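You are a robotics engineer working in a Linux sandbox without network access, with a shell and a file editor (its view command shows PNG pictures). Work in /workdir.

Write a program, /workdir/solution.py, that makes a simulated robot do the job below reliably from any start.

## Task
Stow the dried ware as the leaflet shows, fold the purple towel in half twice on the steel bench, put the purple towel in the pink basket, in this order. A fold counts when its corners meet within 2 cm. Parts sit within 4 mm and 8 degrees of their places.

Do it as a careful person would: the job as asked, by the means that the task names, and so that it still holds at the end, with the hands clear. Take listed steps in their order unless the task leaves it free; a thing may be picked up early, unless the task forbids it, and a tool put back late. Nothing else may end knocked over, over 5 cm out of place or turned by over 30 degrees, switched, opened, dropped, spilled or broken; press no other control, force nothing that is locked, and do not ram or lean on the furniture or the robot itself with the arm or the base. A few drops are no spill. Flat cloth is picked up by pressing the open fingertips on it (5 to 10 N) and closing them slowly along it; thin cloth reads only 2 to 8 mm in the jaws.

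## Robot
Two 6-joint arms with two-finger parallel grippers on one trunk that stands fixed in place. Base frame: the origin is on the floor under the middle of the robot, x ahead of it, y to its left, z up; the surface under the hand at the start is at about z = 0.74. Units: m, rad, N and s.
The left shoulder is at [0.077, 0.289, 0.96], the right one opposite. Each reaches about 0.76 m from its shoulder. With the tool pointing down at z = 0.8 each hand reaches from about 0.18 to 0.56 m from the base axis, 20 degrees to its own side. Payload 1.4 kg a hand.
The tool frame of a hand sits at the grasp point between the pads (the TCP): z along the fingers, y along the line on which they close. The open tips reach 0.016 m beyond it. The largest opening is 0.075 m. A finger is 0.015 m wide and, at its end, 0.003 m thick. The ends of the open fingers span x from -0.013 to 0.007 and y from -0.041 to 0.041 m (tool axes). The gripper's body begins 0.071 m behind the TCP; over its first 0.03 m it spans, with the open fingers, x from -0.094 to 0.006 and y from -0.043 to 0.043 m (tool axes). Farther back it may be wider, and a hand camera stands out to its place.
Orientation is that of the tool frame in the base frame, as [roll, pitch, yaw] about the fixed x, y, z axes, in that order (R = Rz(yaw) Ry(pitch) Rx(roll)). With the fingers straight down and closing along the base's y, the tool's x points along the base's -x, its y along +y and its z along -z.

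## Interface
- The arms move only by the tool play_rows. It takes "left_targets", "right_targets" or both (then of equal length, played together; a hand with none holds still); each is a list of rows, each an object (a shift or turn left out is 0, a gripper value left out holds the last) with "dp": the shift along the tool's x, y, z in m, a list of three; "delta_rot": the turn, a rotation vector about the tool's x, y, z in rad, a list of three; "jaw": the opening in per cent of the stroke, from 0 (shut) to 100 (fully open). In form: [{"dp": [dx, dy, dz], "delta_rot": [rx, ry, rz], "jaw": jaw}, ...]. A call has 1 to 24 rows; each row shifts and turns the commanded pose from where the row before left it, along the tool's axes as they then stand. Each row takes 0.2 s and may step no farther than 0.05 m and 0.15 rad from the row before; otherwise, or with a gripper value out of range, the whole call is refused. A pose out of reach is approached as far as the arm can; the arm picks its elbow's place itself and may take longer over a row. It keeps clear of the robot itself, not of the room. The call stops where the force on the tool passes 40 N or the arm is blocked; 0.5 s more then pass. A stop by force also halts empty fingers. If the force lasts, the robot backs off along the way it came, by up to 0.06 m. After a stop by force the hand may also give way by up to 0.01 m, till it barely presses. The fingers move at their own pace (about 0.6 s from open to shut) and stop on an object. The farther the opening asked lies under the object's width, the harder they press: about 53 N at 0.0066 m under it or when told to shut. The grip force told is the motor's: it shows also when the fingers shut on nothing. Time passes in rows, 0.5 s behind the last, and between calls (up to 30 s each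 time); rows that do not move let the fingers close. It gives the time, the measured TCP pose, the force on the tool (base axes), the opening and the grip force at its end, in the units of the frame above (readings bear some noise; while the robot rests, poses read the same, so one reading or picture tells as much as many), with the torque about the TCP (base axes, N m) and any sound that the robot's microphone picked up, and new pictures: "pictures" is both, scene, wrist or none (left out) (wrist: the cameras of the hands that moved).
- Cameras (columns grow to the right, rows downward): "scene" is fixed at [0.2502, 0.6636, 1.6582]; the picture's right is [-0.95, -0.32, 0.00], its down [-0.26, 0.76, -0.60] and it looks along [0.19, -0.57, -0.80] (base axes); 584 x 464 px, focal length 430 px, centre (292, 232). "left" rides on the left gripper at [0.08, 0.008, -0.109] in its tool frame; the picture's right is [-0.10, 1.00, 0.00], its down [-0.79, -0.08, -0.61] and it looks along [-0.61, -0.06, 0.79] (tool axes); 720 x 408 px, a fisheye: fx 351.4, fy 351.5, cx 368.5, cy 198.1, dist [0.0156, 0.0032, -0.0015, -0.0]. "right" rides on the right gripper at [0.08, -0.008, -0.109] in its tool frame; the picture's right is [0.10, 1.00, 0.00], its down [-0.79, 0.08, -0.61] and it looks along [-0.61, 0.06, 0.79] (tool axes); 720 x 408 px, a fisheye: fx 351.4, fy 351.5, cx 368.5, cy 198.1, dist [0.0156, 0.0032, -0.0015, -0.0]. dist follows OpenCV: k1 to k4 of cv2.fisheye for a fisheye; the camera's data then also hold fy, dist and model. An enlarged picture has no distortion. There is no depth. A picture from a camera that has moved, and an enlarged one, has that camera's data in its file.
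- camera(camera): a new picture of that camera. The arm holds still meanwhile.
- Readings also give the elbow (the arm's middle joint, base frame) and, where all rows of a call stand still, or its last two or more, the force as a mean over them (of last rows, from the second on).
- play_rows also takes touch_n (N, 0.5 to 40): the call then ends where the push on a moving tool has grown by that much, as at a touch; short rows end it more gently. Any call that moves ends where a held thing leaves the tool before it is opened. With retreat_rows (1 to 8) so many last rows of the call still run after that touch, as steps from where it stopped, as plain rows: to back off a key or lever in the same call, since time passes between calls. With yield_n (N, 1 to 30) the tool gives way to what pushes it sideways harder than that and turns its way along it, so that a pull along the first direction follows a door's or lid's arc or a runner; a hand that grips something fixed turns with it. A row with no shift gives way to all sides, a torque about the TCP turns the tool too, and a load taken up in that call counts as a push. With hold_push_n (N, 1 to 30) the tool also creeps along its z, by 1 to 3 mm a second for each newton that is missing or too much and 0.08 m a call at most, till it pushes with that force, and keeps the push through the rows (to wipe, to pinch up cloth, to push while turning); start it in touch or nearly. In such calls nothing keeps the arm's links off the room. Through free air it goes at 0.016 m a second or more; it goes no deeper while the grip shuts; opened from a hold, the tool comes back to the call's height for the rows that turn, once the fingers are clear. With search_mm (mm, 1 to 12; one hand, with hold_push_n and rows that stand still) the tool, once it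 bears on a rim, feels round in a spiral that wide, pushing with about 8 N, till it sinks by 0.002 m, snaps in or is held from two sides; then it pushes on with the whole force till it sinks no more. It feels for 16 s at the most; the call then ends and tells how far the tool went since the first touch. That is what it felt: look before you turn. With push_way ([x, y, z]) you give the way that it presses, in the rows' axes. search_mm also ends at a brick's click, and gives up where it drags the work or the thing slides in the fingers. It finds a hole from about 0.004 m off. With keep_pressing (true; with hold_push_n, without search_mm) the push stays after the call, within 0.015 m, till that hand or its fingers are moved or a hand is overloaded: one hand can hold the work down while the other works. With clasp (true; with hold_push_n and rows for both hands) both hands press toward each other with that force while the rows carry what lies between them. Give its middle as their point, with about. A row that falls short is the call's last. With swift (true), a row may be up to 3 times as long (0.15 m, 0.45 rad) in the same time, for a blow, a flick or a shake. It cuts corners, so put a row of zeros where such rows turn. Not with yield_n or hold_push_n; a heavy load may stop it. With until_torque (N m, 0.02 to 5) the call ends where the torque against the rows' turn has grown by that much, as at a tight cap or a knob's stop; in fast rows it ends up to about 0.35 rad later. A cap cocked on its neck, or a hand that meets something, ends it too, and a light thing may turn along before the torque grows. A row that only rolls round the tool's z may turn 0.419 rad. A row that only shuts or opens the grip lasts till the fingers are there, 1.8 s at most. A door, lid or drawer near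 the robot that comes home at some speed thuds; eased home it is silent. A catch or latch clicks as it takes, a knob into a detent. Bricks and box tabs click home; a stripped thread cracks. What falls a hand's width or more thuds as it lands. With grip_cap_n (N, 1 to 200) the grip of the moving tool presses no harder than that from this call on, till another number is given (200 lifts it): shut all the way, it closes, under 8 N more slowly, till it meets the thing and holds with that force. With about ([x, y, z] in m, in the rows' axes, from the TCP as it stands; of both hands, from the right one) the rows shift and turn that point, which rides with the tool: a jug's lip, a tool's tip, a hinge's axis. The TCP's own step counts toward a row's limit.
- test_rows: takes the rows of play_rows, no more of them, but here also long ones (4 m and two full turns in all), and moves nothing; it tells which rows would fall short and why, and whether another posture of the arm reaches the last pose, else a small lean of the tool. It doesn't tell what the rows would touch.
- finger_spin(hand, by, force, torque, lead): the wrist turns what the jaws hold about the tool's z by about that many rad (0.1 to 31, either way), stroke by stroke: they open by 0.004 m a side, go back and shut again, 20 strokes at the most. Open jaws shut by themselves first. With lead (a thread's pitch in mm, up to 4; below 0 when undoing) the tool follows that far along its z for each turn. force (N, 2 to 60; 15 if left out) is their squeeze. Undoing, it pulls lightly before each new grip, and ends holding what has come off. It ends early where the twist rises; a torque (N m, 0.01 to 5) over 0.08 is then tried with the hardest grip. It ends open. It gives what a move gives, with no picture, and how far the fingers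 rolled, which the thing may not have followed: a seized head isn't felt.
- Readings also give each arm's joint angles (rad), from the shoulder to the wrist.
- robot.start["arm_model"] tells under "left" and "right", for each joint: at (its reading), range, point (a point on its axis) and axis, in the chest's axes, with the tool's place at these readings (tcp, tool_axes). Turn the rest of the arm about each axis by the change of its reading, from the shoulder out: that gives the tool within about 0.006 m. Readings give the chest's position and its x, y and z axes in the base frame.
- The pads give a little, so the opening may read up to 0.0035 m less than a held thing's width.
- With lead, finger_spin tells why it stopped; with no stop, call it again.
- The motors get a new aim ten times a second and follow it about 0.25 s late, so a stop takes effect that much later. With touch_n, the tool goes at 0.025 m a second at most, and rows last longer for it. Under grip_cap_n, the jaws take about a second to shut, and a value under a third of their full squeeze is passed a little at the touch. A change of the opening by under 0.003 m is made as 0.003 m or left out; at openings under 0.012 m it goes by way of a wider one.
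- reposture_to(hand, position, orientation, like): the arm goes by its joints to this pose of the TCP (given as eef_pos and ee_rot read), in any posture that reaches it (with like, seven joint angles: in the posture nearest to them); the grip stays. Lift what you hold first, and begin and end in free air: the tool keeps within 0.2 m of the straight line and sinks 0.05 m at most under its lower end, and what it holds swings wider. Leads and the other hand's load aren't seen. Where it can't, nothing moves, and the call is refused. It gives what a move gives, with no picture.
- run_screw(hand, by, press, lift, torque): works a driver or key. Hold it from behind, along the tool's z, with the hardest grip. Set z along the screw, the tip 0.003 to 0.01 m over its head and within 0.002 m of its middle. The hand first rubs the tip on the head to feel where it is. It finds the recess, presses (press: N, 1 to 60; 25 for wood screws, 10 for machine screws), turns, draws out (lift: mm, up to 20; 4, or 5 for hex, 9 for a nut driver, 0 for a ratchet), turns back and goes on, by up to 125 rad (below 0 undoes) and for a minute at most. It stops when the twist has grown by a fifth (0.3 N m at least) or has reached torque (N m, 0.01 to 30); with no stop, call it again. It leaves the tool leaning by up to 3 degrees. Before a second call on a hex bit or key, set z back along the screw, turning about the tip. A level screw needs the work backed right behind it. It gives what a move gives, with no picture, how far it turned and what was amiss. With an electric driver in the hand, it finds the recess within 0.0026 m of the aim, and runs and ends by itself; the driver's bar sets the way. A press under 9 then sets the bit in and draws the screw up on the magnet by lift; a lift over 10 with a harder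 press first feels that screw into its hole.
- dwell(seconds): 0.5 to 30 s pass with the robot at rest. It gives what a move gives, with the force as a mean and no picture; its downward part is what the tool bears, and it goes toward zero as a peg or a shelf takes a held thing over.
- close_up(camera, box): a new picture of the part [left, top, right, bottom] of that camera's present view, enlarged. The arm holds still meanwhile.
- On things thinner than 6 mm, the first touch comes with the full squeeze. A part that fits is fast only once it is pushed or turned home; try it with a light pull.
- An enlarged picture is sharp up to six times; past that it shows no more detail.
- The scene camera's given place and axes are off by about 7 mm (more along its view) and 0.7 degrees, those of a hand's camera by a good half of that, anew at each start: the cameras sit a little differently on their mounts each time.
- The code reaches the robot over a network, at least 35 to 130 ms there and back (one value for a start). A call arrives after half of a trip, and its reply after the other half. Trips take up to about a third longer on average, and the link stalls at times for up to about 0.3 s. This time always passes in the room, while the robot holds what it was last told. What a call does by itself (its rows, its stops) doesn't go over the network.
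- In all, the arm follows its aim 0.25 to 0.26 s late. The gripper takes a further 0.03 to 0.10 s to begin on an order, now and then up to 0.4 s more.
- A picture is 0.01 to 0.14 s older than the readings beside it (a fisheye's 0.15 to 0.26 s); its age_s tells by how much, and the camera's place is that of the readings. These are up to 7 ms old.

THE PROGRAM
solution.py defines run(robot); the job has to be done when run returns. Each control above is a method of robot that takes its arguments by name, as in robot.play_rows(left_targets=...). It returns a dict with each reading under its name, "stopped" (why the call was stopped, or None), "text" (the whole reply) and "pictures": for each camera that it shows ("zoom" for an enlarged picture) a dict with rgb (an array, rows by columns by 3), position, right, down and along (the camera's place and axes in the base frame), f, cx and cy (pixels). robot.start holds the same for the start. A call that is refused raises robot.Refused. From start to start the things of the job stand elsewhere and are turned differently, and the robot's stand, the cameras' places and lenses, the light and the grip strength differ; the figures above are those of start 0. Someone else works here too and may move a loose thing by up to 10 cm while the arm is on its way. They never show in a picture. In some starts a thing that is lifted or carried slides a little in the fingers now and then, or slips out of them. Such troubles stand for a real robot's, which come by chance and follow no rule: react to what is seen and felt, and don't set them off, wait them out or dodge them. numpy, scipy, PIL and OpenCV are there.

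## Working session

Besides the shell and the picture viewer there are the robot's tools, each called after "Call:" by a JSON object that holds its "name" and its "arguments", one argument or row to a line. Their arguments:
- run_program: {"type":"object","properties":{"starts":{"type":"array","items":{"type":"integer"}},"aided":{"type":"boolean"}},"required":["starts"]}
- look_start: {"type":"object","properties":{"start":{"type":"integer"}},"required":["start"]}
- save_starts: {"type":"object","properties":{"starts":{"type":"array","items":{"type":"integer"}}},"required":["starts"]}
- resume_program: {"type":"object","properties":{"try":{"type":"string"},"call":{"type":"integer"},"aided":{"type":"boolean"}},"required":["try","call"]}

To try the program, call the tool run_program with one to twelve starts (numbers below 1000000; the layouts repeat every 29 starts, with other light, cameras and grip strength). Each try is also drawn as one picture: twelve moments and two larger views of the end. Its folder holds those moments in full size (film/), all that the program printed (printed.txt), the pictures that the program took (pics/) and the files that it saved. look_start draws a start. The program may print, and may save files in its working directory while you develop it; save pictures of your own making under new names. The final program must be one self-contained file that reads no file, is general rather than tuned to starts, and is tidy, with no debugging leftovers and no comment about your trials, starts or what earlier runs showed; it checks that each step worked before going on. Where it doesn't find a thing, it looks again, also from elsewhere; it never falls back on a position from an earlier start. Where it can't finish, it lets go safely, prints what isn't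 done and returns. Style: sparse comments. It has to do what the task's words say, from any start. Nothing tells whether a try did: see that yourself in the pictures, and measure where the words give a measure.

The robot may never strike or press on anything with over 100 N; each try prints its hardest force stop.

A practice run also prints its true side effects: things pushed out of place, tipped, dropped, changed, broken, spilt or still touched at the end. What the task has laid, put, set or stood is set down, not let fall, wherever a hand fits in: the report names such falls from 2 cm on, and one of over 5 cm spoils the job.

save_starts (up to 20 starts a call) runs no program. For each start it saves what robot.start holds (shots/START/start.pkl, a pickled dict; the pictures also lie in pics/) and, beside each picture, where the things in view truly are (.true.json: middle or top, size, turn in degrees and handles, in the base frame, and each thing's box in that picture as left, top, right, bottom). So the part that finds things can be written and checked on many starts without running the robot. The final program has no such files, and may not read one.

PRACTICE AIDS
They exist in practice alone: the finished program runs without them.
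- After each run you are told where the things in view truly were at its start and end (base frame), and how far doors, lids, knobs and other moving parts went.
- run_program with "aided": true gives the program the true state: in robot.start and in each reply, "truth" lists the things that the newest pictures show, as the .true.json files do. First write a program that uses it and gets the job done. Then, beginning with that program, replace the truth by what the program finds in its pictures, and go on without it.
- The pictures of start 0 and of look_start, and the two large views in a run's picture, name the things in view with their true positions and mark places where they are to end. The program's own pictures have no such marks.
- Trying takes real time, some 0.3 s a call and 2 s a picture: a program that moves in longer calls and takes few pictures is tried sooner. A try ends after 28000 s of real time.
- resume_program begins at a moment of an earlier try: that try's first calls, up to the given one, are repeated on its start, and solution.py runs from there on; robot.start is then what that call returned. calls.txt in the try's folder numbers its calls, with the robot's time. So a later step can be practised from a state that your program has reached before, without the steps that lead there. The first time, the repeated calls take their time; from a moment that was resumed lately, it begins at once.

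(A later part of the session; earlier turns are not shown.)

```bash
cd /workdir; cat src/dev.py src/h_main.py src/g_shape.py; echo ------; cat e6.py e7.py e3.py mk.sh l4.sh l3.sh tl.sh; sed -n 1,110p src/e_ware.py
```

```text
import pickle, os, time
np.set_printoptions(precision=4,suppress=True,linewidth=200)
LOGF=open('log.txt','w')
def log(*a):
    print(*a,file=LOGF,flush=True)
def state(b,tag='',arms=None):
    for a in arms or b.arms:
        p,R=a.pose; g=a.goal()
        log('%6.1f'%b.reply['time_s'],tag,a.side[0],p,'err',np.round((p-g[0])*1000,1),np.round(np.degrees(turn_of(R@g[1].T)),1),'F',a.force,'gap',a.gap,b.reply[a.side+'_grip_force'],b.reply['stopped'] or '')
def things(rep,name): return [t for t in rep.get('truth',[]) if name in t['name']]
class Tape:
    "records every call, so that a run can be replayed offline"
    def __init__(s,robot): s.r=robot; s.start=robot.start; s.calls=[]; s.Refused=robot.Refused; s.truth={}
    def __getattr__(s,name):
        def f(**k):
            r=getattr(s.r,name)(**k); s.calls.append((name,k,dict(r,pictures={c:dict(p,rgb=None) for c,p in r.get('pictures',{}).items()}))); s.last=r
            if r.get('stopped'): log('   STOP',name,r['stopped'])
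            return r
        return f
    def save(s): pickle.dump((s.start,s.calls),open('tape.pkl','wb'))
def szoom(robot,P,w):
    c=Camera(robot.start['pictures']['scene'])
    u,v=c.project(P); w=w*c.f[0]/np.linalg.norm(P-c.p); h=w*464/584
    u=np.clip(u,w/2,584-w/2); v=np.clip(v,h/2,464-h/2)
    return robot.close_up(camera='scene',box=[int(u-w/2),int(v-h/2),int(u+w/2),int(v+h/2)])
def wzoom(room,view,P,w):
    u,v=view.project(P); h=min(w,400); u=np.clip(u,w/2,720-w/2); v=np.clip(v,h/2,408-h/2)
    return View(room.robot.close_up(camera=view.arm.side,box=[int(u-w/2),int(v-h/2),int(u+w/2),int(v+h/2)])['pictures']['zoom'],view.arm)
def report(room):
    for a in room.body.arms:
        log(a.side,'off',np.degrees(a.x[:6]).round(2),'foot',(a.x[6:9]*1e3).round(1),np.degrees(a.x[9:11]).round(2),'mount',(a.x[11:14]*1e3).round(1),np.degrees(a.x[14:17]).round(2),'sag',np.degrees(a.x[17:]).round(2))
    log(' '.join(v.arm.side[0]+':'+''.join(t.kind.name[0] for t in v.marks) for v in room.views))
    log([(t.kind.name,*np.round(t.p[:2]*1e3).astype(int).tolist()) for t in room.things])
STANDXY=[]
def tr(rep,kind,near):
    for t in things(rep,'stand'): STANDXY[:]=[vec(*t['centre'][:2],.74)+(0,.1247,0)]
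    T=things(rep,{'bowl':'bowl','small basin':'small nest','large basin':'large nest'}[kind.name])
    if T and STANDXY:
        T=sorted(T,key=lambda t:np.linalg.norm(vec(*t['centre'])-near-(0,0,.2)) if dist(t['centre'],near)<.12 else 9)[:1]
        log('   TRUE',[(np.round((vec(*t['centre'])-STANDXY[0])*1e3,1).tolist(),t['tilt']) for t in T])

def tru(rep,last=2):
    for t in things(rep,'stand'): STANDXY[:]=[vec(*t['centre'][:2],.74)+(0,.1247,0)]
    T=[t for t in rep.get('truth',[]) if ('bowl' in t['name'] or 'basin' in t['name']) and STANDXY and dist(t['centre'],STANDXY[0])<.03]
    T.sort(key=lambda t:t['centre'][2]+(-.02 if 'large' in t['name'] else -.01 if 'small' in t['name'] else 0))
    return ' '.join('%s(%.0f %.0f %.0f|%d,%.0f)'%(t['name'][0].upper(),*((vec(*t['centre'])-STANDXY[0])*1e3-(0,0,t['size'][2]*500)),t['tilt'],(t['yaw']+11.25)%22.5-11.25) for t in T[-last:])
def checkpoint(name,robot,obj):
    room=obj if isinstance(obj,Room) else obj.room; r=room.robot
    room.robot=room.body.robot=room.body.left.robot=room.body.right.robot=None
    for v in room.views: v.shed()
    import types,sys
    class P(pickle.Pickler):
        def persistent_id(s,o):
            if isinstance(o,(type,Kind)):
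                for k,v in G.items():
                    if v is o: return k
    P(open(name+'.ck','wb')).dump(obj); log('checkpoint',name,len(robot.calls))
    room.robot=room.body.robot=room.body.left.robot=room.body.right.robot=r
def restore(path,robot):
    class U(pickle.Unpickler):
        def persistent_load(s,k): return G[k]
    obj=U(open(path,'rb')).load(); room=obj if isinstance(obj,Room) else obj.room
    room.robot=room.body.robot=room.body.left.robot=room.body.right.robot=robot
    return obj
G=globals()
def lnear(rep,p):
    T=things(rep,'ladle'); return min(T,key=lambda t:np.linalg.norm(vec(*t['centre'])-p)) if T else None
def ltru(rep,p):
    t=lnear(rep,p); return t and '(%.0f %.0f %.0f) yaw %d tilt %d'%(*(vec(*t['centre'])*1e3),t['yaw'],t['tilt'])
LCENTRE=vec(.09,0,.009)
def lerr(rep,l):
    t=lnear(rep,l.point(*LCENTRE))
    return t and 'err%s yaw %d/%d tilt %d/%.0f'%(((l.point(*LCENTRE)-t['centre'])*1e3).round(0),t['yaw'],bearing(l.R[:,0]),t['tilt'],np.degrees(np.arccos((l.R@CUP_AXES)[2,2])))
def htru(rep):
    for t in things(rep,'stand'): STANDXY[:]=[vec(*t['centre'][:2],.74)+(0,.1247,0)]
    return ' '.join('(%.0f %.0f %.0f|%d,%d)'%(*((vec(*t['centre'])-STANDXY[0])*1e3),t['yaw'],t['tilt']) for t in things(rep,'ladle') if t['centre'][2]>.82)
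def variant(tag):
    i=0
    while True:
        try: os.mkdir('/workdir/var/%s_%d'%(tag,i)); return i
        except FileExistsError: i+=1
def towel(rep,room):
    for t in things(rep,'stand'): STANDXY[:]=[vec(*t['centre'][:2],.74)+(0,.1242,0)]
    T=things(rep,'towel')
    if T: return np.array(T[0]['own_corners'])+at(room.stand.p-STANDXY[0],0),T[0]
    return None,None
def tlog(tag,rep,room):
    c,t=towel(rep,room)
    log('%6.1f'%room.body.reply['time_s'],tag,t and ' | '.join('%.0f %.0f %.0f'%tuple((p-(0,0,.74))*1e3) for p in c)+' open %.2f top %.0f'%(t['lies_open'],(t['top_z']-.74)*1e3),'gap',*['%.1f'%(a.gap*1e3) for a in room.body.arms]); return c
def resumed(robot,path):
    room=restore(path,robot); b=room.body; b.take(robot.start)
    for a in b.arms: a.aim=a.read_pose()
    STANDXY[:]=[room.sxy]; return room
def tipzoom(room,arm,w=260,name=None):
    cam=Camera(dict(rgb=np.zeros((408,720,3)),f=351.4,cx=360,cy=204,dist=[.0156,.0032,-.0015,0]),*arm.camera_in_hand()); u,v=cam.project(vec(0,0,.012))
    return room.robot.close_up(camera=arm.side,box=[int(u-w/2),int(max(0,v-w/2)),int(u+w/2),int(max(0,v-w/2)+w)])
TUNE={}; SHOTS=[]
def keep(tag,job,views,shape):
    c=tlog(tag,job.room.robot.last,job.room) if tag=='see' else towel(job.room.robot.last,job.room)[0]
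    if tag=='see' and c is not None: log('   GAPS',gaps(c))
    SHOTS.append([dict(tag=tag,data=dict(v.data,rgb=cv2.imencode('.png',v.rgb)[1]),p=v.p,R=v.R,hand=v.hand,gap=v.gap,truth=c,around=shape.middle) for v in views])
def gaps(c):
    d=np.linalg.norm((c[:,None]-c)[...,:2],axis=2)
    return ' '.join('%s%s(%.0f %.0f %.0f)'%('ABCD'[i],'ABCD'[j],*((c[j]-c[i])*1e3)) for i in range(4) for j in range(i+1,4) if d[i,j]<.07)
def rel(tag,p,job,way,across,which):
    c=towel(job.room.robot.last,job.room)[0]
    if c is not None: log('   REL',tag,' '.join('%s(%.0f %.0f %.0f)'%(k,(c['ABCD'.index(k)]-p)@way*1e3,(c['ABCD'.index(k)]-p)@across*1e3,(c['ABCD'.index(k)][2]-.74)*1e3) for k in which))
def own(job,facing):
    c,t=towel(job.room.robot.last,job.room); R=about(UP,-facing-90)
    return t and ' '.join('%s(%.0f %.0f %.0f)'%('ABCD'[j],*(R@(c[j]-c[0])*1e3)) for j in (1,2,3))+' top %.0f MAX %.0f'%((t['top_z']-.74)*1e3,np.linalg.norm(c[:,None]-c,axis=2).max()*1e3)
def peek(job,arm,P,az,tilt,distance=.16,w=150):
    "a close side view of a place"
    p,R=job.room.vantage(arm,P,tool(az,tilt),distance,28)
    job.travel(arm,p,R,.86,jaw=OPEN,rest=3); v=job.room.snap(arm); u=v.project(P); h=w
    x,y=np.clip(u[0],w/2,720-w/2),np.clip(u[1],h/2,408-h/2)
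    return job.room.robot.close_up(camera=arm.side,box=[int(x-w/2),int(y-h/2),int(x+w/2),int(y+h/2)])
def ytru(rep,thing):
    T=[t for t in rep.get('truth',[]) if ('bowl' in t['name'] or 'basin' in t['name'])]
    if not T or thing.kind is LADLE: return ''
    t=min(T,key=lambda t:np.linalg.norm(vec(*t['centre'])-thing.point(0,0,.027)))
    return 'yawerr %.1f'%((t['yaw']-bearing(thing.R[:,0])+11.25)%22.5-11.25)


STEPS = (("stacking the basins and bowls", Stacking), ("hanging the ladles", Hanging),
         ("folding the towel and putting it in the basket", Folding))


def surveyed(body):
    for swing in (0, 12, -12):
        with suppress(Again):
            room = Room(body)
            room.survey(swing)
            return room
    raise GiveUp("the stand and the ware were not found")


def clear_hands(room):
    job = Job(room)
    for arm in sorted(room.body.arms, key=lambda arm: arm.p[2]):
        if arm.p[2] < 0.86:
            job.withdraw(arm)
        with suppress(Again):
            job.park(arm, jaw=OPEN)


def run(robot):
    body, room, steps = Robot(robot), None, list(STEPS)
    try:
        room = surveyed(body)
        while steps:
            steps[0][1](room).run()
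            steps.pop(0)
        print("Done: the ware is stowed, and the towel lies folded in the basket.")
    except (GiveUp, Again) as why:
        print(f"Stopped, because {why}. Not done: {'; '.join(name for name, _ in steps)}.")
    if room:
        clear_hands(room)


SIDE = 0.275
AHEAD, ASIDE = vec(1, 0, 0), vec(0, 1, 0)


def pink(rgb):
    r, g, b = np.moveaxis(cv2.GaussianBlur(rgb, (0, 0), 1).astype(np.float32) + 4, -1, 0)
    return cv2.morphologyEx(((r > 1.35 * g) & (r > 1.1 * b) & (b > 0.95 * g) & (r > 45)).astype(np.uint8), cv2.MORPH_OPEN, np.ones((3, 3))) > 0


def straight(points):
    """The middle of some points, the direction from the first to the last, and how far they stray from that line."""
    middle = points.mean(0)
    way = np.linalg.svd(points - middle, full_matrices=False)[2][0]
    return middle, way * np.sign(way @ (points[-1] - points[0])), np.abs(np.cross(points - middle, way)[:, 2]).max()


def crossing(a, way_a, b, way_b):
    return a + way_a * np.cross(b - a, way_b)[2] / (np.cross(way_a, way_b)[2] + 1e-12)


class Corner:
    """A corner of an outline, with the edges that leave it clockwise and anticlockwise."""

    def __init__(self, shape, index):
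        (a, self.back, stray_a), (b, self.forth, stray_b) = (
            straight(shape.outline.take(index + s * np.arange(5, 29), 0, mode="wrap")) for s in (-1, 1))
        self.index, self.p = index, crossing(a, self.back, b, self.forth)
        self.angle = np.degrees(np.arccos(np.clip(self.back @ self.forth, -1, 1)))
        self.blunt = np.linalg.norm(shape.outline - self.p, axis=1).min()
        self.stray = max(stray_a, stray_b)
        self.raised = (np.linalg.norm(shape.disputed - self.p, axis=1) < 0.025).sum() * Shape.CELL ** 2 / 0.05
        self.doubt = abs(self.angle - 90) / 40 + (self.blunt + self.stray + self.raised) / 0.012


class Shape:
    """The patch of a colour on a level: what some pictures show in that colour, and none in another."""

    CELL, HALF = 0.001, 300

    def __init__(self, views, around, colour=purple, z=BENCH + 0.003):
        self.origin = at(around, z) - self.HALF * self.CELL * vec(1, 1, 0)
        cells = self.places(np.dstack(np.indices((2 * self.HALF,) * 2)))
        yes, no = np.zeros((2, *cells.shape[:2]), bool)
        for view in views:
            u = view.project(cells)
            seen = view.sees(u) & (sample(view.room, u) > 0)
            coloured = sample(colour(view.rgb).astype(np.float32), u) > 0.5
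            yes, no = yes | (seen & coloured), no | (seen & ~coloured)
        patch = cv2.morphologyEx((yes & ~no).astype(np.uint8), cv2.MORPH_CLOSE, np.ones((3, 3)))
        outline = max(cv2.findContours(patch, cv2.RETR_EXTERNAL, cv2.CHAIN_APPROX_NONE)[0], key=cv2.contourArea, default=None)
        self.area = 0.0 if outline is None else cv2.contourArea(outline) * self.CELL ** 2
        if self.area < 0.001:
            raise Again("it is not in view")
        filled = cv2.drawContours(np.zeros_like(patch), [outline], 0, 1, -1)
        self.middle = self.places(np.argwhere(filled).mean(0))
        self.disputed = self.places(np.argwhere(yes & no & (filled == 0)))
        outline = ndimage.gaussian_filter1d(outline[:, 0, ::-1].astype(float), 1.5, axis=0, mode="wrap")
        length = np.r_[0, np.linalg.norm(np.diff(outline, axis=0), axis=1).cumsum()]
        outline = np.c_[[np.interp(np.arange(0, length[-1]), length, v) for v in outline.T]].T
        self.sure = ndimage.maximum_filter(no, 5)[tuple(outline.round().astype(int).T)]
        self.outline = self.places(outline)

    def places(self, cells):
        return self.origin + self.CELL * cells @ np.eye(3)[:2]

    def corners(self):
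        """The outline's outward corners, anticlockwise."""
        before, after = (unit(np.roll(self.outline, 22 * s, 0) - np.roll(self.outline, 3 * s, 0)) for s in (1, -1))
        bend = np.arctan2(np.cross(after, before)[:, 2], -(before * after).sum(1))
        peaks = (bend > 0.8) & (bend == ndimage.maximum_filter1d(bend, 31, mode="wrap"))
        peaks &= ndimage.minimum_filter1d(self.sure, 45, mode="wrap")
        return [Corner(self, i) for i in np.flatnonzero(peaks)]

    def box(self):
        """The middle, axes and sides (the longer first) of the least rectangle around it."""
        middle, sides, angle = cv2.minAreaRect(self.outline[:, :2].astype(np.float32))
        return at(middle, BENCH), about(UP, angle + 90 * (sides[0] < sides[1])), np.sort(sides)[::-1]
------
F=dict(zoom=1,d=.04,far=.012,tilt=32,high=.0045,roll=58,roll2=45,gap=.05,push=6,down=.009,slide=.012,up=.009,z=.006,lean=30,z2=.024,al=.03,short=.016,h=.095,r1=-30,g2=.025,s2=.03,u2=.01); F['in']=.008
def run(robot):
  robot=Tape(robot); TUNE.update(F)
  try:
    room=resumed(robot,'/workdir/runs/049_start14/room.ck'); b=room.body; job=Folding(room); job.last_seen=vec(.33,-.11,BENCH)
    job.second_fold(job.see()); job.folds_in(job.see())
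  except (Again,GiveUp) as e: log('END',e,b.reply['text'][b.reply['text'].find('hand out')-6:][:200])
def run(robot):
  robot=Tape(robot); T0=time.time()
  try:
    b=Robot(robot); room=surveyed(b); report(room)
    for c in robot.calls: tru(c[2]); towel(c[2],room)
    room.sxy=STANDXY[0]
    st=Stacking(room); st.run(); log('END1',tru(robot.last,9),b.reply['time_s'],time.time()-T0)
    h=Hanging(room); h.run(); log('END2',htru(robot.last),b.reply['time_s'],time.time()-T0)
    job=Folding(room); job.park(b.right); job.park(b.left); b.dwell(); checkpoint('room',robot,room)
    T={tuple(np.round(t['centre'],2)):t for c in robot.calls for t in things(c[2],'tray')}
    log('END3',[(((t.p-room.stand.p)*1e3).round(1),round(bearing(t.R[:,0]),1)) for t in room.all_of(TRAY)],[(((vec(*t['centre'])-room.sxy)*1e3).round(1),t['yaw'],t['size']) for t in T.values()])
    peek(job,b.left,room.stand.point(-.3,.105,.008),0,35,.14,120)
  except (Again,GiveUp) as e: log('END',e,b.reply['text'][b.reply['text'].find('hand out')-6:][:200])
  finally: log('wall',time.time()-T0,'cpu',time.process_time()); robot.save()
def run(robot):
  robot=Tape(robot); T0=time.time(); TUNE.update(dry=1,tries=6); V=variant('e49')
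  TUNE.update({'lean':34,'push':8,'dr':1,'h0':0,'x2':-.001,'y2':.003,'z2':.024,'g2':.04,'b2':0,'u2':.012,'s2':.035,'r1':-55,'gap':.048,'in':-.003,'r0':4,'y1':.0045,'al':.025,'pin':.04,'pinx':0,'ping':0})
  TUNE.update([{},{'h0':.0036},{'h0':.005,'r0':6}][V%3])
  log(V,TUNE)
  try:
    b=Robot(robot); room=Room(b); room.survey(); job=Folding(room)
    for c in robot.calls: towel(c[2],room)
    room.sxy=STANDXY[0]; checkpoint('room',robot,room)
    job.run()
    for i,(f,t) in enumerate(((-90,-10),(-10,-90))):
      shape=job.see()
      if job.folds_in(shape)!=2: break
      middle,axes,_=shape.box(); f+=(bearing(axes[:,0])-f+45)%90-45
      TUNE.update(off=[.026,.016][(V+i)%2],tp=10)
      job.move_over(middle,f,vec(.39,job.lane+.02,BENCH),t,36,[])
  except (Again,GiveUp) as e: log('END',e,b.reply['text'][b.reply['text'].find('hand out')-6:][:200])
  finally: log('wall',time.time()-T0,'cpu',time.process_time()); robot.save(); pickle.dump(SHOTS,open('shots.pkl','wb'))
#!/bin/bash
# dev build: core + dev helpers + e.py
cat src/[a-h]_*.py src/dev.py ${1:-e.py} > solution.py; python3 -m py_compile solution.py
#!/bin/bash
# l4.sh cols width top bottom : zooms of the last run, cropped
d=$(ls -d runs/* | tail -1); echo $d; cat $d/log.txt | sed -e 's/^ *//' -e 's/REL //' | cut -c1-150; python3 - $d $@ <<'G'
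import sys,glob,cv2
from mont import mont
d=sys.argv[1]; a=[float(x) for x in sys.argv[2:]]+[3,380,0,1][len(sys.argv)-2:]
fs=sorted(glob.glob(d+'/pics/*zoom.png')); ims=[]; w=int(a[1])
for f in fs:
    im=cv2.imread(f); im=(255*(im/255.)**.7).astype('uint8'); im=cv2.resize(im,(w,int(w*im.shape[0]/im.shape[1])),interpolation=cv2.INTER_AREA)
    im=cv2.copyMakeBorder(im,0,w,0,0,cv2.BORDER_CONSTANT)[:w]; ims.append(im[int(a[2]*w):int(a[3]*w)])
if ims: cv2.imwrite('v/a.png',mont(ims,int(a[0]),1,labels=[f[-12:-9] for f in fs]))
G
date
#!/bin/bash
d=$(ls -d runs/* | tail -1); echo $d; cat $d/log.txt | sed -e 's/^ *//' -e 's/REL //' | cut -c1-150; python3 - $d $@ <<'F'
import sys,glob,cv2
from mont import mont
d=sys.argv[1]; fs=sorted(glob.glob(d+'/pics/*zoom.png')+sorted(glob.glob(d+'/pics/*right.png')+glob.glob(d+'/pics/*left.png'))[-int(sys.argv[2]) if len(sys.argv)>2 else -2:])
ims=[]
for f in fs:
    im=cv2.imread(f); im=(255*(im/255.)**.7).astype('uint8')
    if im.shape[1]==720: im=im[::-1,::-1]
    h=340; ims.append(cv2.copyMakeBorder(cv2.resize(im,(420,int(420*im.shape[0]/im.shape[1])),interpolation=cv2.INTER_AREA),0,420,0,0,cv2.BORDER_CONSTANT)[:420])
cv2.imwrite('v/a.png',mont(ims,4 if len(ims)>6 else 3,.75 if len(ims)>6 else .9,labels=[f[-12:] for f in fs]))
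F
date
#!/bin/bash
n=${1:-$(ls runs | tail -1 | cut -c1-3)}
for d in $(for x in runs/${n}_*; do echo "$(head -1 $x/log.txt | cut -d' ' -f1) $x"; done | sort -n | cut -d' ' -f2); do echo "== $d $(head -1 $d/log.txt | cut -c1-3)"; sed -n '/ far /,$p' $d/log.txt | awk '/CYC/{c=1} !(c&&/GAPS/)' | grep -E "${2:-GAPS|REL|CYC|AGAIN|END|slide}" | sed -e 's/^ *//' -e 's/GAPS //' -e 's/REL //' -e 's/CYC //' -e 's/ BD(.*//' | cut -c1-130; done; date


# For a pinch on the rim: its radius and height, the slope of the wall, how deep the tips go, and the mass.
PINCH = {BOWL: (0.0595, 0.053, 22, 0.009, 0.2),
         SMALL_BASIN: (0.0745, 0.05, 42, 0.02, 0.1),
         LARGE_BASIN: (0.0885, 0.056, 42, 0.024, 0.15)}
ORDER = [LARGE_BASIN, SMALL_BASIN] + [BOWL] * BOWLS
SEATS = 0.008, 0.012, 0.016
# The ware nests as deep as the leaflet shows only if it is turned by whole facets.
BOWL_STEP, FACET = 0.01, 22.5
# Radius and height of the rim's inner edge, and of its outer one.
RIMS = {BOWL: ((0.0575, 0.052), (0.061, 0.052)),
        SMALL_BASIN: ((0.0675, 0.0475), (0.079, 0.049)),
        LARGE_BASIN: ((0.0815, 0.053), (0.093, 0.0546))}
# How far a vessel, and a ladle, may have moved in the fingers: from the usual to a bad slide.
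SLIPS = (((0.0015, 0.0012, 0.0015, 0.04, 0.04, 0.02), (0.003, 0.0015, 0.004, 0.12, 0.15, 0.03), (0.005, 0.002, 0.006, 0.12, 0.4, 0.05)),
         ((0.002, 0.0006, 0.0007, 0.03, 0.04, 0.01), (0.006, 0.001, 0.002, 0.08, 0.15, 0.03), (0.012, 0.001, 0.003, 0.15, 0.4, 0.05)))
AJAR, FORK = 0.032, 0.056
TRIES = 5


def upright(axis):
    """The least turn that makes an axis vertical."""
    return turn(unit(np.cross(axis, UP)) * np.arccos(np.clip(axis[2], -1, 1)))


def limited(v, most):
    return v * min(1, most / (np.linalg.norm(v) + 1e-12))


def pinch_pose(thing, azimuth, side, lean):
    """The hand's pose for a pinch on the rim of a vessel."""
    radius, height, slope, depth, _ = PINCH[thing.kind]
    square = tool(azimuth + 180, slope, 90 * side)
    R = square @ about((0, 1, 0), lean)
    p = radius * heading(azimuth) + height * UP + depth * square[:, 2] - TIP * R[:, 2] + 0.003 * R[:, 0]
    tipped = upright(thing.R[:, 2]).T if thing.tilt > 2 else np.eye(3)
    return thing.p + tipped @ p, tipped @ R


class Job:
    """What the steps share: the robot, the room and ways through it."""

    def __init__(self, room):
        self.room, self.body = room, room.body

    def other(self, arm):
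        return self.body.left if arm is self.body.right else self.body.right

    def nearest_arm(self, p):
        return min(self.body.arms, key=lambda arm: dist(arm.foot, p))

    def travel(self, arm, p, R, over=0.9, **options):
        """Goes up, across and down to a pose."""
        start, R0 = arm.goal()
        path = [(at(start, over), R0)] if start[2] < over - 0.01 and dist(start, p) > 0.03 else []
        if p[2] < over - 0.01 and dist(start, p) > 0.03:
            path.append((at(p, over), R))
        self.body.move({arm: [*path, (p, R)]}, **options)

    def park(self, arm, **options):
        if dist(arm.p, (0.26, 0.33 * arm.sign)) > 0.02:
            self.travel(arm, vec(0.26, 0.33 * arm.sign, 0.97), tool(), 0.95, **options)

    def withdraw(self, arm):
        """Lets go where the hand is, and backs out along the fingers."""
        arm.burden, arm.aim = 0, arm.read_pose()
        with suppress(Again):
            self.body.grip([arm], min(arm.gap + 0.012, OPEN))
        for way in (-0.04 * arm.R[:, 2], 0.04 * UP):
            with suppress(Again):
                self.body.shift(arm, way, step=0.012)

    def in_hand(self, arm, view, held):
        """The held thing (kind, place and axes in the hand), measured anew."""
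        (p, R), (kind, offset, axes) = view.hand, held
        fits = []
        for spread, first in zip(SLIPS[kind is LADLE], (2500, 12000, 30000)):
            thing = Thing(kind, p + R @ offset, R @ axes, vec(*spread), (p + 0.01 * R[:, 2], R))
            fits.append((view.polish(thing, first=first) - 0.01 * len(fits), thing))
            if fits[-1][0] > CLEAR[kind] + 0.1 * (kind is LADLE):
                break
        clear, thing = max(fits, key=lambda f: f[0])
        log('   in hand', ytru(self.room.robot.last, thing), np.round([f[0] for f in fits], 2), (thing.x[:3] * 1e3).round(1), np.degrees(thing.x[3:]).round(1), 'tilt %.1f' % thing.tilt, arm.gap)
        if arm.gap < 0.0012 or clear < 0.6 * CLEAR[kind]:
            raise Again("it is not in the hand")
        return kind, R.T @ (thing.p - p), R.T @ thing.R

    def carried(self, arm, held):
        p, R = arm.pose
        return Thing(held[0], p + R @ held[1], R @ held[2])

    def view_of(self, arm, target, aside=0, distance=0.27):
        """Takes the hand's camera to a place from which it sees a target."""
        self.park(self.other(arm))
        for tilt in range(10, 71, 10):
            p, R = self.room.vantage(arm, target, tool(arm.azimuth(target) + aside, tilt), distance)
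            if self.ease(arm, p, R, OPEN) < 1:
                self.travel(arm, p, R, 0.93, jaw=OPEN, rest=3)
                return self.room.look(arm)
        return None

    def ease(self, arm, p, R, gap, skip=(), back=0.0, spare=0.06):
        """How well a pose suits: 0 is best, above 1 it cannot be taken."""
        reach = min(arm.spare(p, R), arm.spare(p + back * UP, R))
        if reach < spare:
            return 9.0
        fingers, body = hand_points(p, R, gap)
        room = min(self.room.clearance(fingers, skip), self.room.clearance(body) - 0.004)
        inner = dist(p - 0.2 * R[:, 2], arm.foot)
```

```bash
cd /workdir; cat src/d_room.py
```

```text
WARE = {BOWL: BOWLS, LARGE_BASIN: 1, SMALL_BASIN: 1}
SURE = {BOWL: 0.62, SMALL_BASIN: 0.42, LARGE_BASIN: 0.42}
CLEAR = {BOWL: 0.47, SMALL_BASIN: 0.21, LARGE_BASIN: 0.21, LADLE: 0.25}
STANDING, ASKEW = vec(0.004, 0.004, 0.001, 0.015, 0.015, 1e-5), vec(0.004, 0.004, 0.005, 0.08, 0.08, 1e-5)


def hand_points(p, R, gap):
    """Points on a hand's outside: those of the fingers, and those of its body and camera."""
    finger = np.array([[0, 3, 16], [6, 7, -12], [-22, 5, -12], [8, 17, -40], [-38, 12, -40], [8, 24, -68], [-50, 22, -68]]) * 1e-3
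    body = [(x, y, z) for x in (0.006, -0.045, -0.094) for y in (-0.05, 0, 0.05) for z in (-0.07, -0.11)]
    body += [(x, y, z) for x in (0.05, 0.098) for y in (-0.024, 0.024) for z in (-0.095, -0.135)]
    body += [(x, y, z) for x in (-0.005, -0.085) for y in (-0.04, 0.04) for z in (-0.17, -0.24)]
    fingers = np.concatenate([(finger + vec(0, gap / 2, 0)) * (1, s, 1) for s in (1, -1)])
    return p + fingers @ R.T, p + np.array(body) @ R.T


class Room:
    """What the cameras have shown: things that stand still serve as landmarks for the arms' calibration."""

    def __init__(self, body):
        self.body, self.robot = body, body.robot
        self.views, self.things = [], []
        self.fixed, self.stand, self.left_bound = 0, None, np.inf
        self.cloth = np.zeros((0, 2))

    def all_of(self, kind):
        return [t for t in self.things if t.kind is kind]

    def snap(self, arm):
        return View(self.robot.camera(camera=arm.side)["pictures"][arm.side], arm)

    def mark(self, view, reach, others=()):
        others = [*self.things, *others]
        for thing in self.things:
            view.marks.pop(thing, None)
            if thing.landmark and np.linalg.norm(thing.p - view.p) < 0.8:
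                marks, count = view.trace(thing, reach, others)
                close = (np.abs(view.misfit(thing, marks)[0]) < 0.5 * reach).sum()
                if close >= max(8, 0.45 * count):
                    view.marks[thing] = marks

    def take_in(self, view, doubt=0.02, others=()):
        """Adds a picture: finds where it was taken from, and improves the calibration by it."""
        view.align([t for t in self.things if t.landmark and np.linalg.norm(t.p - view.p) < 0.8], [*self.things, *others], doubt)
        self.mark(view, 3, others)
        for old in self.views[:-3] if self.fixed else ():
            old.shed()
        self.views = self.views[:self.fixed] + self.views[self.fixed:][-30:] + [view]
        adjust(self.views, (30, 10, 3, 1) if doubt > 0.03 else (6, 2))
        self.mark(view, 2, others)
        adjust(self.views, (1,))
        view.arm.slack = view.x
        return view

    def look(self, arm, others=()):
        return self.take_in(self.snap(arm), others=others)

    def locate(self, view, kind, around, span=0.14):
        """A vessel that is not on the list, at or near a place, as this picture shows it; or None."""
        seen = Thing(kind, around, spread=STANDING)
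        if view.polish(seen, self.things) > CLEAR[kind] and seen.tilt < 3.5 and self.free(seen.p, 0.09):
            return seen
        for _, guess in view.spot(kind, at(around, BENCH + 0.01), span, LOOSE, self.things, heights=(0.01, 0.01), most=5):
            seen = Thing(kind, guess.p, guess.R, ASKEW)
            if self.free(seen.p, 0.09) and view.polish(seen, self.things) > CLEAR[kind]:
                return seen
        return None

    def ground(self, p, radius):
        """The height of the flat support under a disc; None if the disc lies over an edge or the towel."""
        if len(self.cloth) and np.linalg.norm(self.cloth - p[:2], axis=1).min() < radius + 0.015:
            return None
        plates = [(t, vec(0, 0, 0), vec(0.17, 0.16), TRAY_FLOOR) for t in self.all_of(TRAY)]
        for thing, middle, half, z in [*plates, (self.stand, vec(0, -0.1245, 0), vec(0.098, 0.2225), BENCH + 0.005)]:
            beyond = (np.abs((p - thing.p) @ thing.R - middle)[:2] - half).max()
            if beyond < radius + 0.004:
                return z if beyond < -radius - 0.012 else None
        return BENCH

    def clearance(self, points, skip=()):
        """About how far the nearest of these points stays from the bench and what stands on it."""
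        gaps = [points[:, 2] - BENCH - 0.008, np.maximum(points[:, 0] - 0.11, np.abs(points[:, 1]) - 0.24),
                self.left_bound - points[:, 1]]
        for thing in self.things:
            if thing.kind.radius and thing not in skip:
                gaps.append(np.maximum(np.linalg.norm((points - thing.p)[:, :2], axis=1) - thing.kind.radius,
                                       points[:, 2] - thing.p[2] - thing.kind.height))
        local = (points - self.stand.p) @ self.stand.R
        for a, b in (*POSTS, RAIL, *PEGS):
            t = ((local - a) @ (b - a) / ((b - a) @ (b - a))).clip(0, 1)
            gaps.append(np.linalg.norm(local - a - t[:, None] * (b - a), axis=1) - 0.015)
        return np.min(gaps)

    def find_fingers(self, view):
        """The fingers' outline tells how the camera sits on its mount."""
        arm, fingers = view.arm, Thing(FINGERS, np.zeros(3))
        fingers.outline = finger_outline(view.gap)
        if not any(v.arm is arm for v in self.views):
            trials = grid(*[(0.0135, 0.0015)] * 3)
            arm.x[11:14] -= trials[view.votes(fingers, trials, 2).argmax(), :3] @ view.hand[1]
            view.update()
        view.marks[fingers] = view.trace(fingers, 3)[0]
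        view.mask()

    def explore(self, view):
        """Takes in a picture of an arm that is not calibrated yet, and the bowls that it shows."""
        count = sum(v.arm is view.arm and len(v.marks) > 1 for v in self.views)
        self.find_fingers(view)
        if count:
            self.take_in(view, (0.08, 0.06, 0.045)[min(count, 3) - 1])
        else:
            self.views.append(view)
        if len(self.all_of(BOWL)) < BOWLS or not count:
            for share, seen in view.spot(BOWL, at(view.p + 0.25 * view.R[:, 2], TRAY_FLOOR), 0.35, LOOSE, self.things,
                                         step=0.008, heights=(0.02, 0.02)):
                seen = Thing(BOWL, seen.p, seen.R, ASKEW)
                if (share > 0.7 and np.linalg.norm(seen.p - view.p) < 0.5 and self.free(seen.p, 0.11)
                        and view.polish(seen, self.things) > CLEAR[BOWL]):
                    marks = view.trace(seen, 2, self.things)[0]
                    self.things.append(Thing(BOWL, at(seen.p, TRAY_FLOOR)))
                    view.marks[self.things[-1]] = marks
            adjust(self.views, (30, 10, 3, 1))
        view.maps = {}
        return [t for t in view.marks if t.kind is BOWL]

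    def free(self, places, room):
        out = np.ones(np.shape(places)[:-1], bool)
        for thing in self.things:
            if thing.kind.discs:
                out &= np.linalg.norm((places - thing.p)[..., :2], axis=-1) > room
        return out

    def vote(self, views, kind, around, span, step=0.006, turns=None, R=None, room=0.0):
        """The best place for a thing by several pictures, fitted to them; with its agreement."""
        thing = Thing(kind, at(around, kind.foot), R, ROUND if turns is None else ON_BENCH)
        trials = grid((span[0], step), (span[1], step), None, None, None, turns)
        trials = trials[self.free(thing.p + trials[:, :3], room)]
        places, score = thing.p + trials[:, :3], np.zeros(len(trials))
        for view in views:
            near = np.linalg.norm(places - view.p, axis=1) < 0.6
            near &= view.sees(view.project(places), -1000 * np.abs(kind.outline[:, :2]).max())
            if near.any():
                score[near] += np.maximum(view.votes(thing, trials[near], 4, 32) - 0.25, 0)
        best = 0.0, np.zeros(6)
        for _ in range(3):
            thing.x = thing.mean = trials[score.argmax()]
            score[np.linalg.norm(trials[:, :2] - thing.x[:2], axis=1) < 2.5 * step] = 0
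            best = max(best, (self.refit(views, thing), thing.x), key=lambda f: f[0])
        share, thing.x = best
        thing.mean = thing.x * (1, 1, 0, 0, 0, 1)
        return thing, share

    def refit(self, views, thing, reaches=(10, 6, 3, 2)):
        """Fits one thing to several pictures; gives the share of its visible outline that agrees."""
        views = [v for v in views if np.linalg.norm(thing.p - v.p) < 0.6]
        for reach in reaches:
            traced = [(v, v.trace(thing, reach, self.things)[0]) for v in views]
            for _ in range(2):
                sums = [v.normal_equations(thing, marks, 0.6 * reach) for v, marks in traced]
                A, b = sum(s[0] for s in sums) + np.zeros((6, 6)), sum(s[1] for s in sums) + np.zeros(6)
                T = thing.twists * thing.spread
                thing.x = thing.x - thing.spread * np.linalg.solve(
                    T.T @ A @ T + np.eye(6), T.T @ b + (thing.x - thing.mean) / thing.spread)
        return self.agreement(views, thing)

    def agreement(self, views, thing):
        shares = np.array([v.agreement(thing, self.things) for v in views if np.linalg.norm(thing.p - v.p) < 0.6] + [(0, 0.1)])
        return shares[:, 0] @ shares[:, 1] / max(shares[:, 1].sum(), 0.6)

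    def forget(self, thing):
        self.things.remove(thing)
        for view in self.views:
            view.marks.pop(thing, None)

    def take_stock(self):
        """Drops what was wrongly taken for a bowl, and seeks missing ware in the pictures so far."""
        for bowl in self.all_of(BOWL):
            if self.agreement(self.views, bowl) < 0.45:
                self.forget(bowl)
        for kind, count in WARE.items():
            while len(self.all_of(kind)) < count and self.seek(kind, (0.4, -0.1), (0.26, 0.66), SURE[kind], room=0.115):
                pass
        return all(len(self.all_of(kind)) >= count for kind, count in WARE.items())

    def settle(self):
        for reach in (3, 2):
            for view in self.views:
                self.mark(view, reach)
            adjust(self.views, (reach / 2,) * 2)

    def vantage(self, arm, target, R, distance=0.3, above=20):
        """A hand's pose from which its camera sees the target just over the fingertips."""
        ray = vec(-np.sin(np.radians(38 - above)), 0, np.cos(np.radians(38 - above)))
        return target - R @ (arm.mount[0] + distance * ray), R

    def seek(self, kind, around, span, least, views=None, **search):
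        """Adds a thing if the pictures so far show it clearly."""
        thing, share = self.vote(views or self.views, kind, around, span, **search)
        if share < least:
            return None
        self.things.append(thing)
        self.settle()
        return thing

    def ware_middles(self):
        """For each arm that has ware on its side: the middle of that ware."""
        places = {arm: [t.p for t in self.things if t.kind.discs and t.p[1] * arm.sign > 0] for arm in self.body.arms}
        return {arm: at(np.mean(p, axis=0), BENCH + 0.04) for arm, p in places.items() if p}

    def tour(self, poses):
        self.body.move({arm: [pose] for arm, pose in poses.items()}, rest=3, jaw=OPEN)
        for arm in poses:
            self.explore(self.snap(arm))

    def survey(self, swing=0):
        """Finds the ware, the trays and the stand, and calibrates both arms on them; swing varies the views."""
        arms, middles = self.body.arms, {}
        for arm in arms:
            arm.x, arm.slack = arm.mean.copy(), np.zeros(6)
        for places in (((0.25, 0.24), (0.22, -0.46)), ((0.3, 0.33), (0.2, -0.58)), ((0.3, 0.15), (0.3, -0.35))):
            if len(middles) < 2:
                self.tour({arm: (at(p, 0.98), tool(0, 0, swing)) for arm, p in zip(arms, places) if arm not in middles})
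                middles = self.ware_middles()
        if len(middles) < 2:
            raise Again("no bowls were found")
        for tilt, roll, distance in ((22, -75, 0.29), (8, 35, 0.33), (20, -20, 0.3)):
            self.tour({arm: self.vantage(arm, p, tool(arm.azimuth(p), tilt, roll * arm.sign + swing), distance)
                       for arm, p in middles.items()})
            self.take_stock()
            middles.update(self.ware_middles())
        for arm, p in middles.items():
            self.seek(TRAY, p, (0.12, 0.12), 0.6, [v for v in self.views if v.arm is arm], step=0.008, turns=(0.2, 0.05))
        middle = np.mean([p[1] for p in middles.values()])
        self.tour({arm: (vec(0.37, middle + 0.17 * arm.sign, 0.96), tool(-20 * arm.sign, 15, swing)) for arm in arms})
        ring, share = self.vote(self.views[-4:], RING, (0.6, middle), (0.15, 0.3), room=0.12)
        if share > 0.5:
            self.stand = self.seek(STAND, ring.p, (0.003, 0.003), 0.3, step=0.003, turns=(0.3, 0.01))
        if self.stand is None or len(self.all_of(BOWL)) < BOWLS - 1:
            raise Again("the stand and the ware were not found")
        self.fixed = len(self.views)
        self.left_bound = max(t.p[1] for t in self.all_of(BOWL)) + 0.095
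        cloth = np.concatenate([v.on_level(np.argwhere(purple(v.rgb)[::4, ::4])[:, ::-1] * 4, BENCH + 0.01)[:, :2]
                                for v in self.views[-2:]])
        self.cloth = cloth[np.linalg.norm(cloth - np.median(cloth, axis=0), axis=1) < 0.22] if len(cloth) else cloth
```

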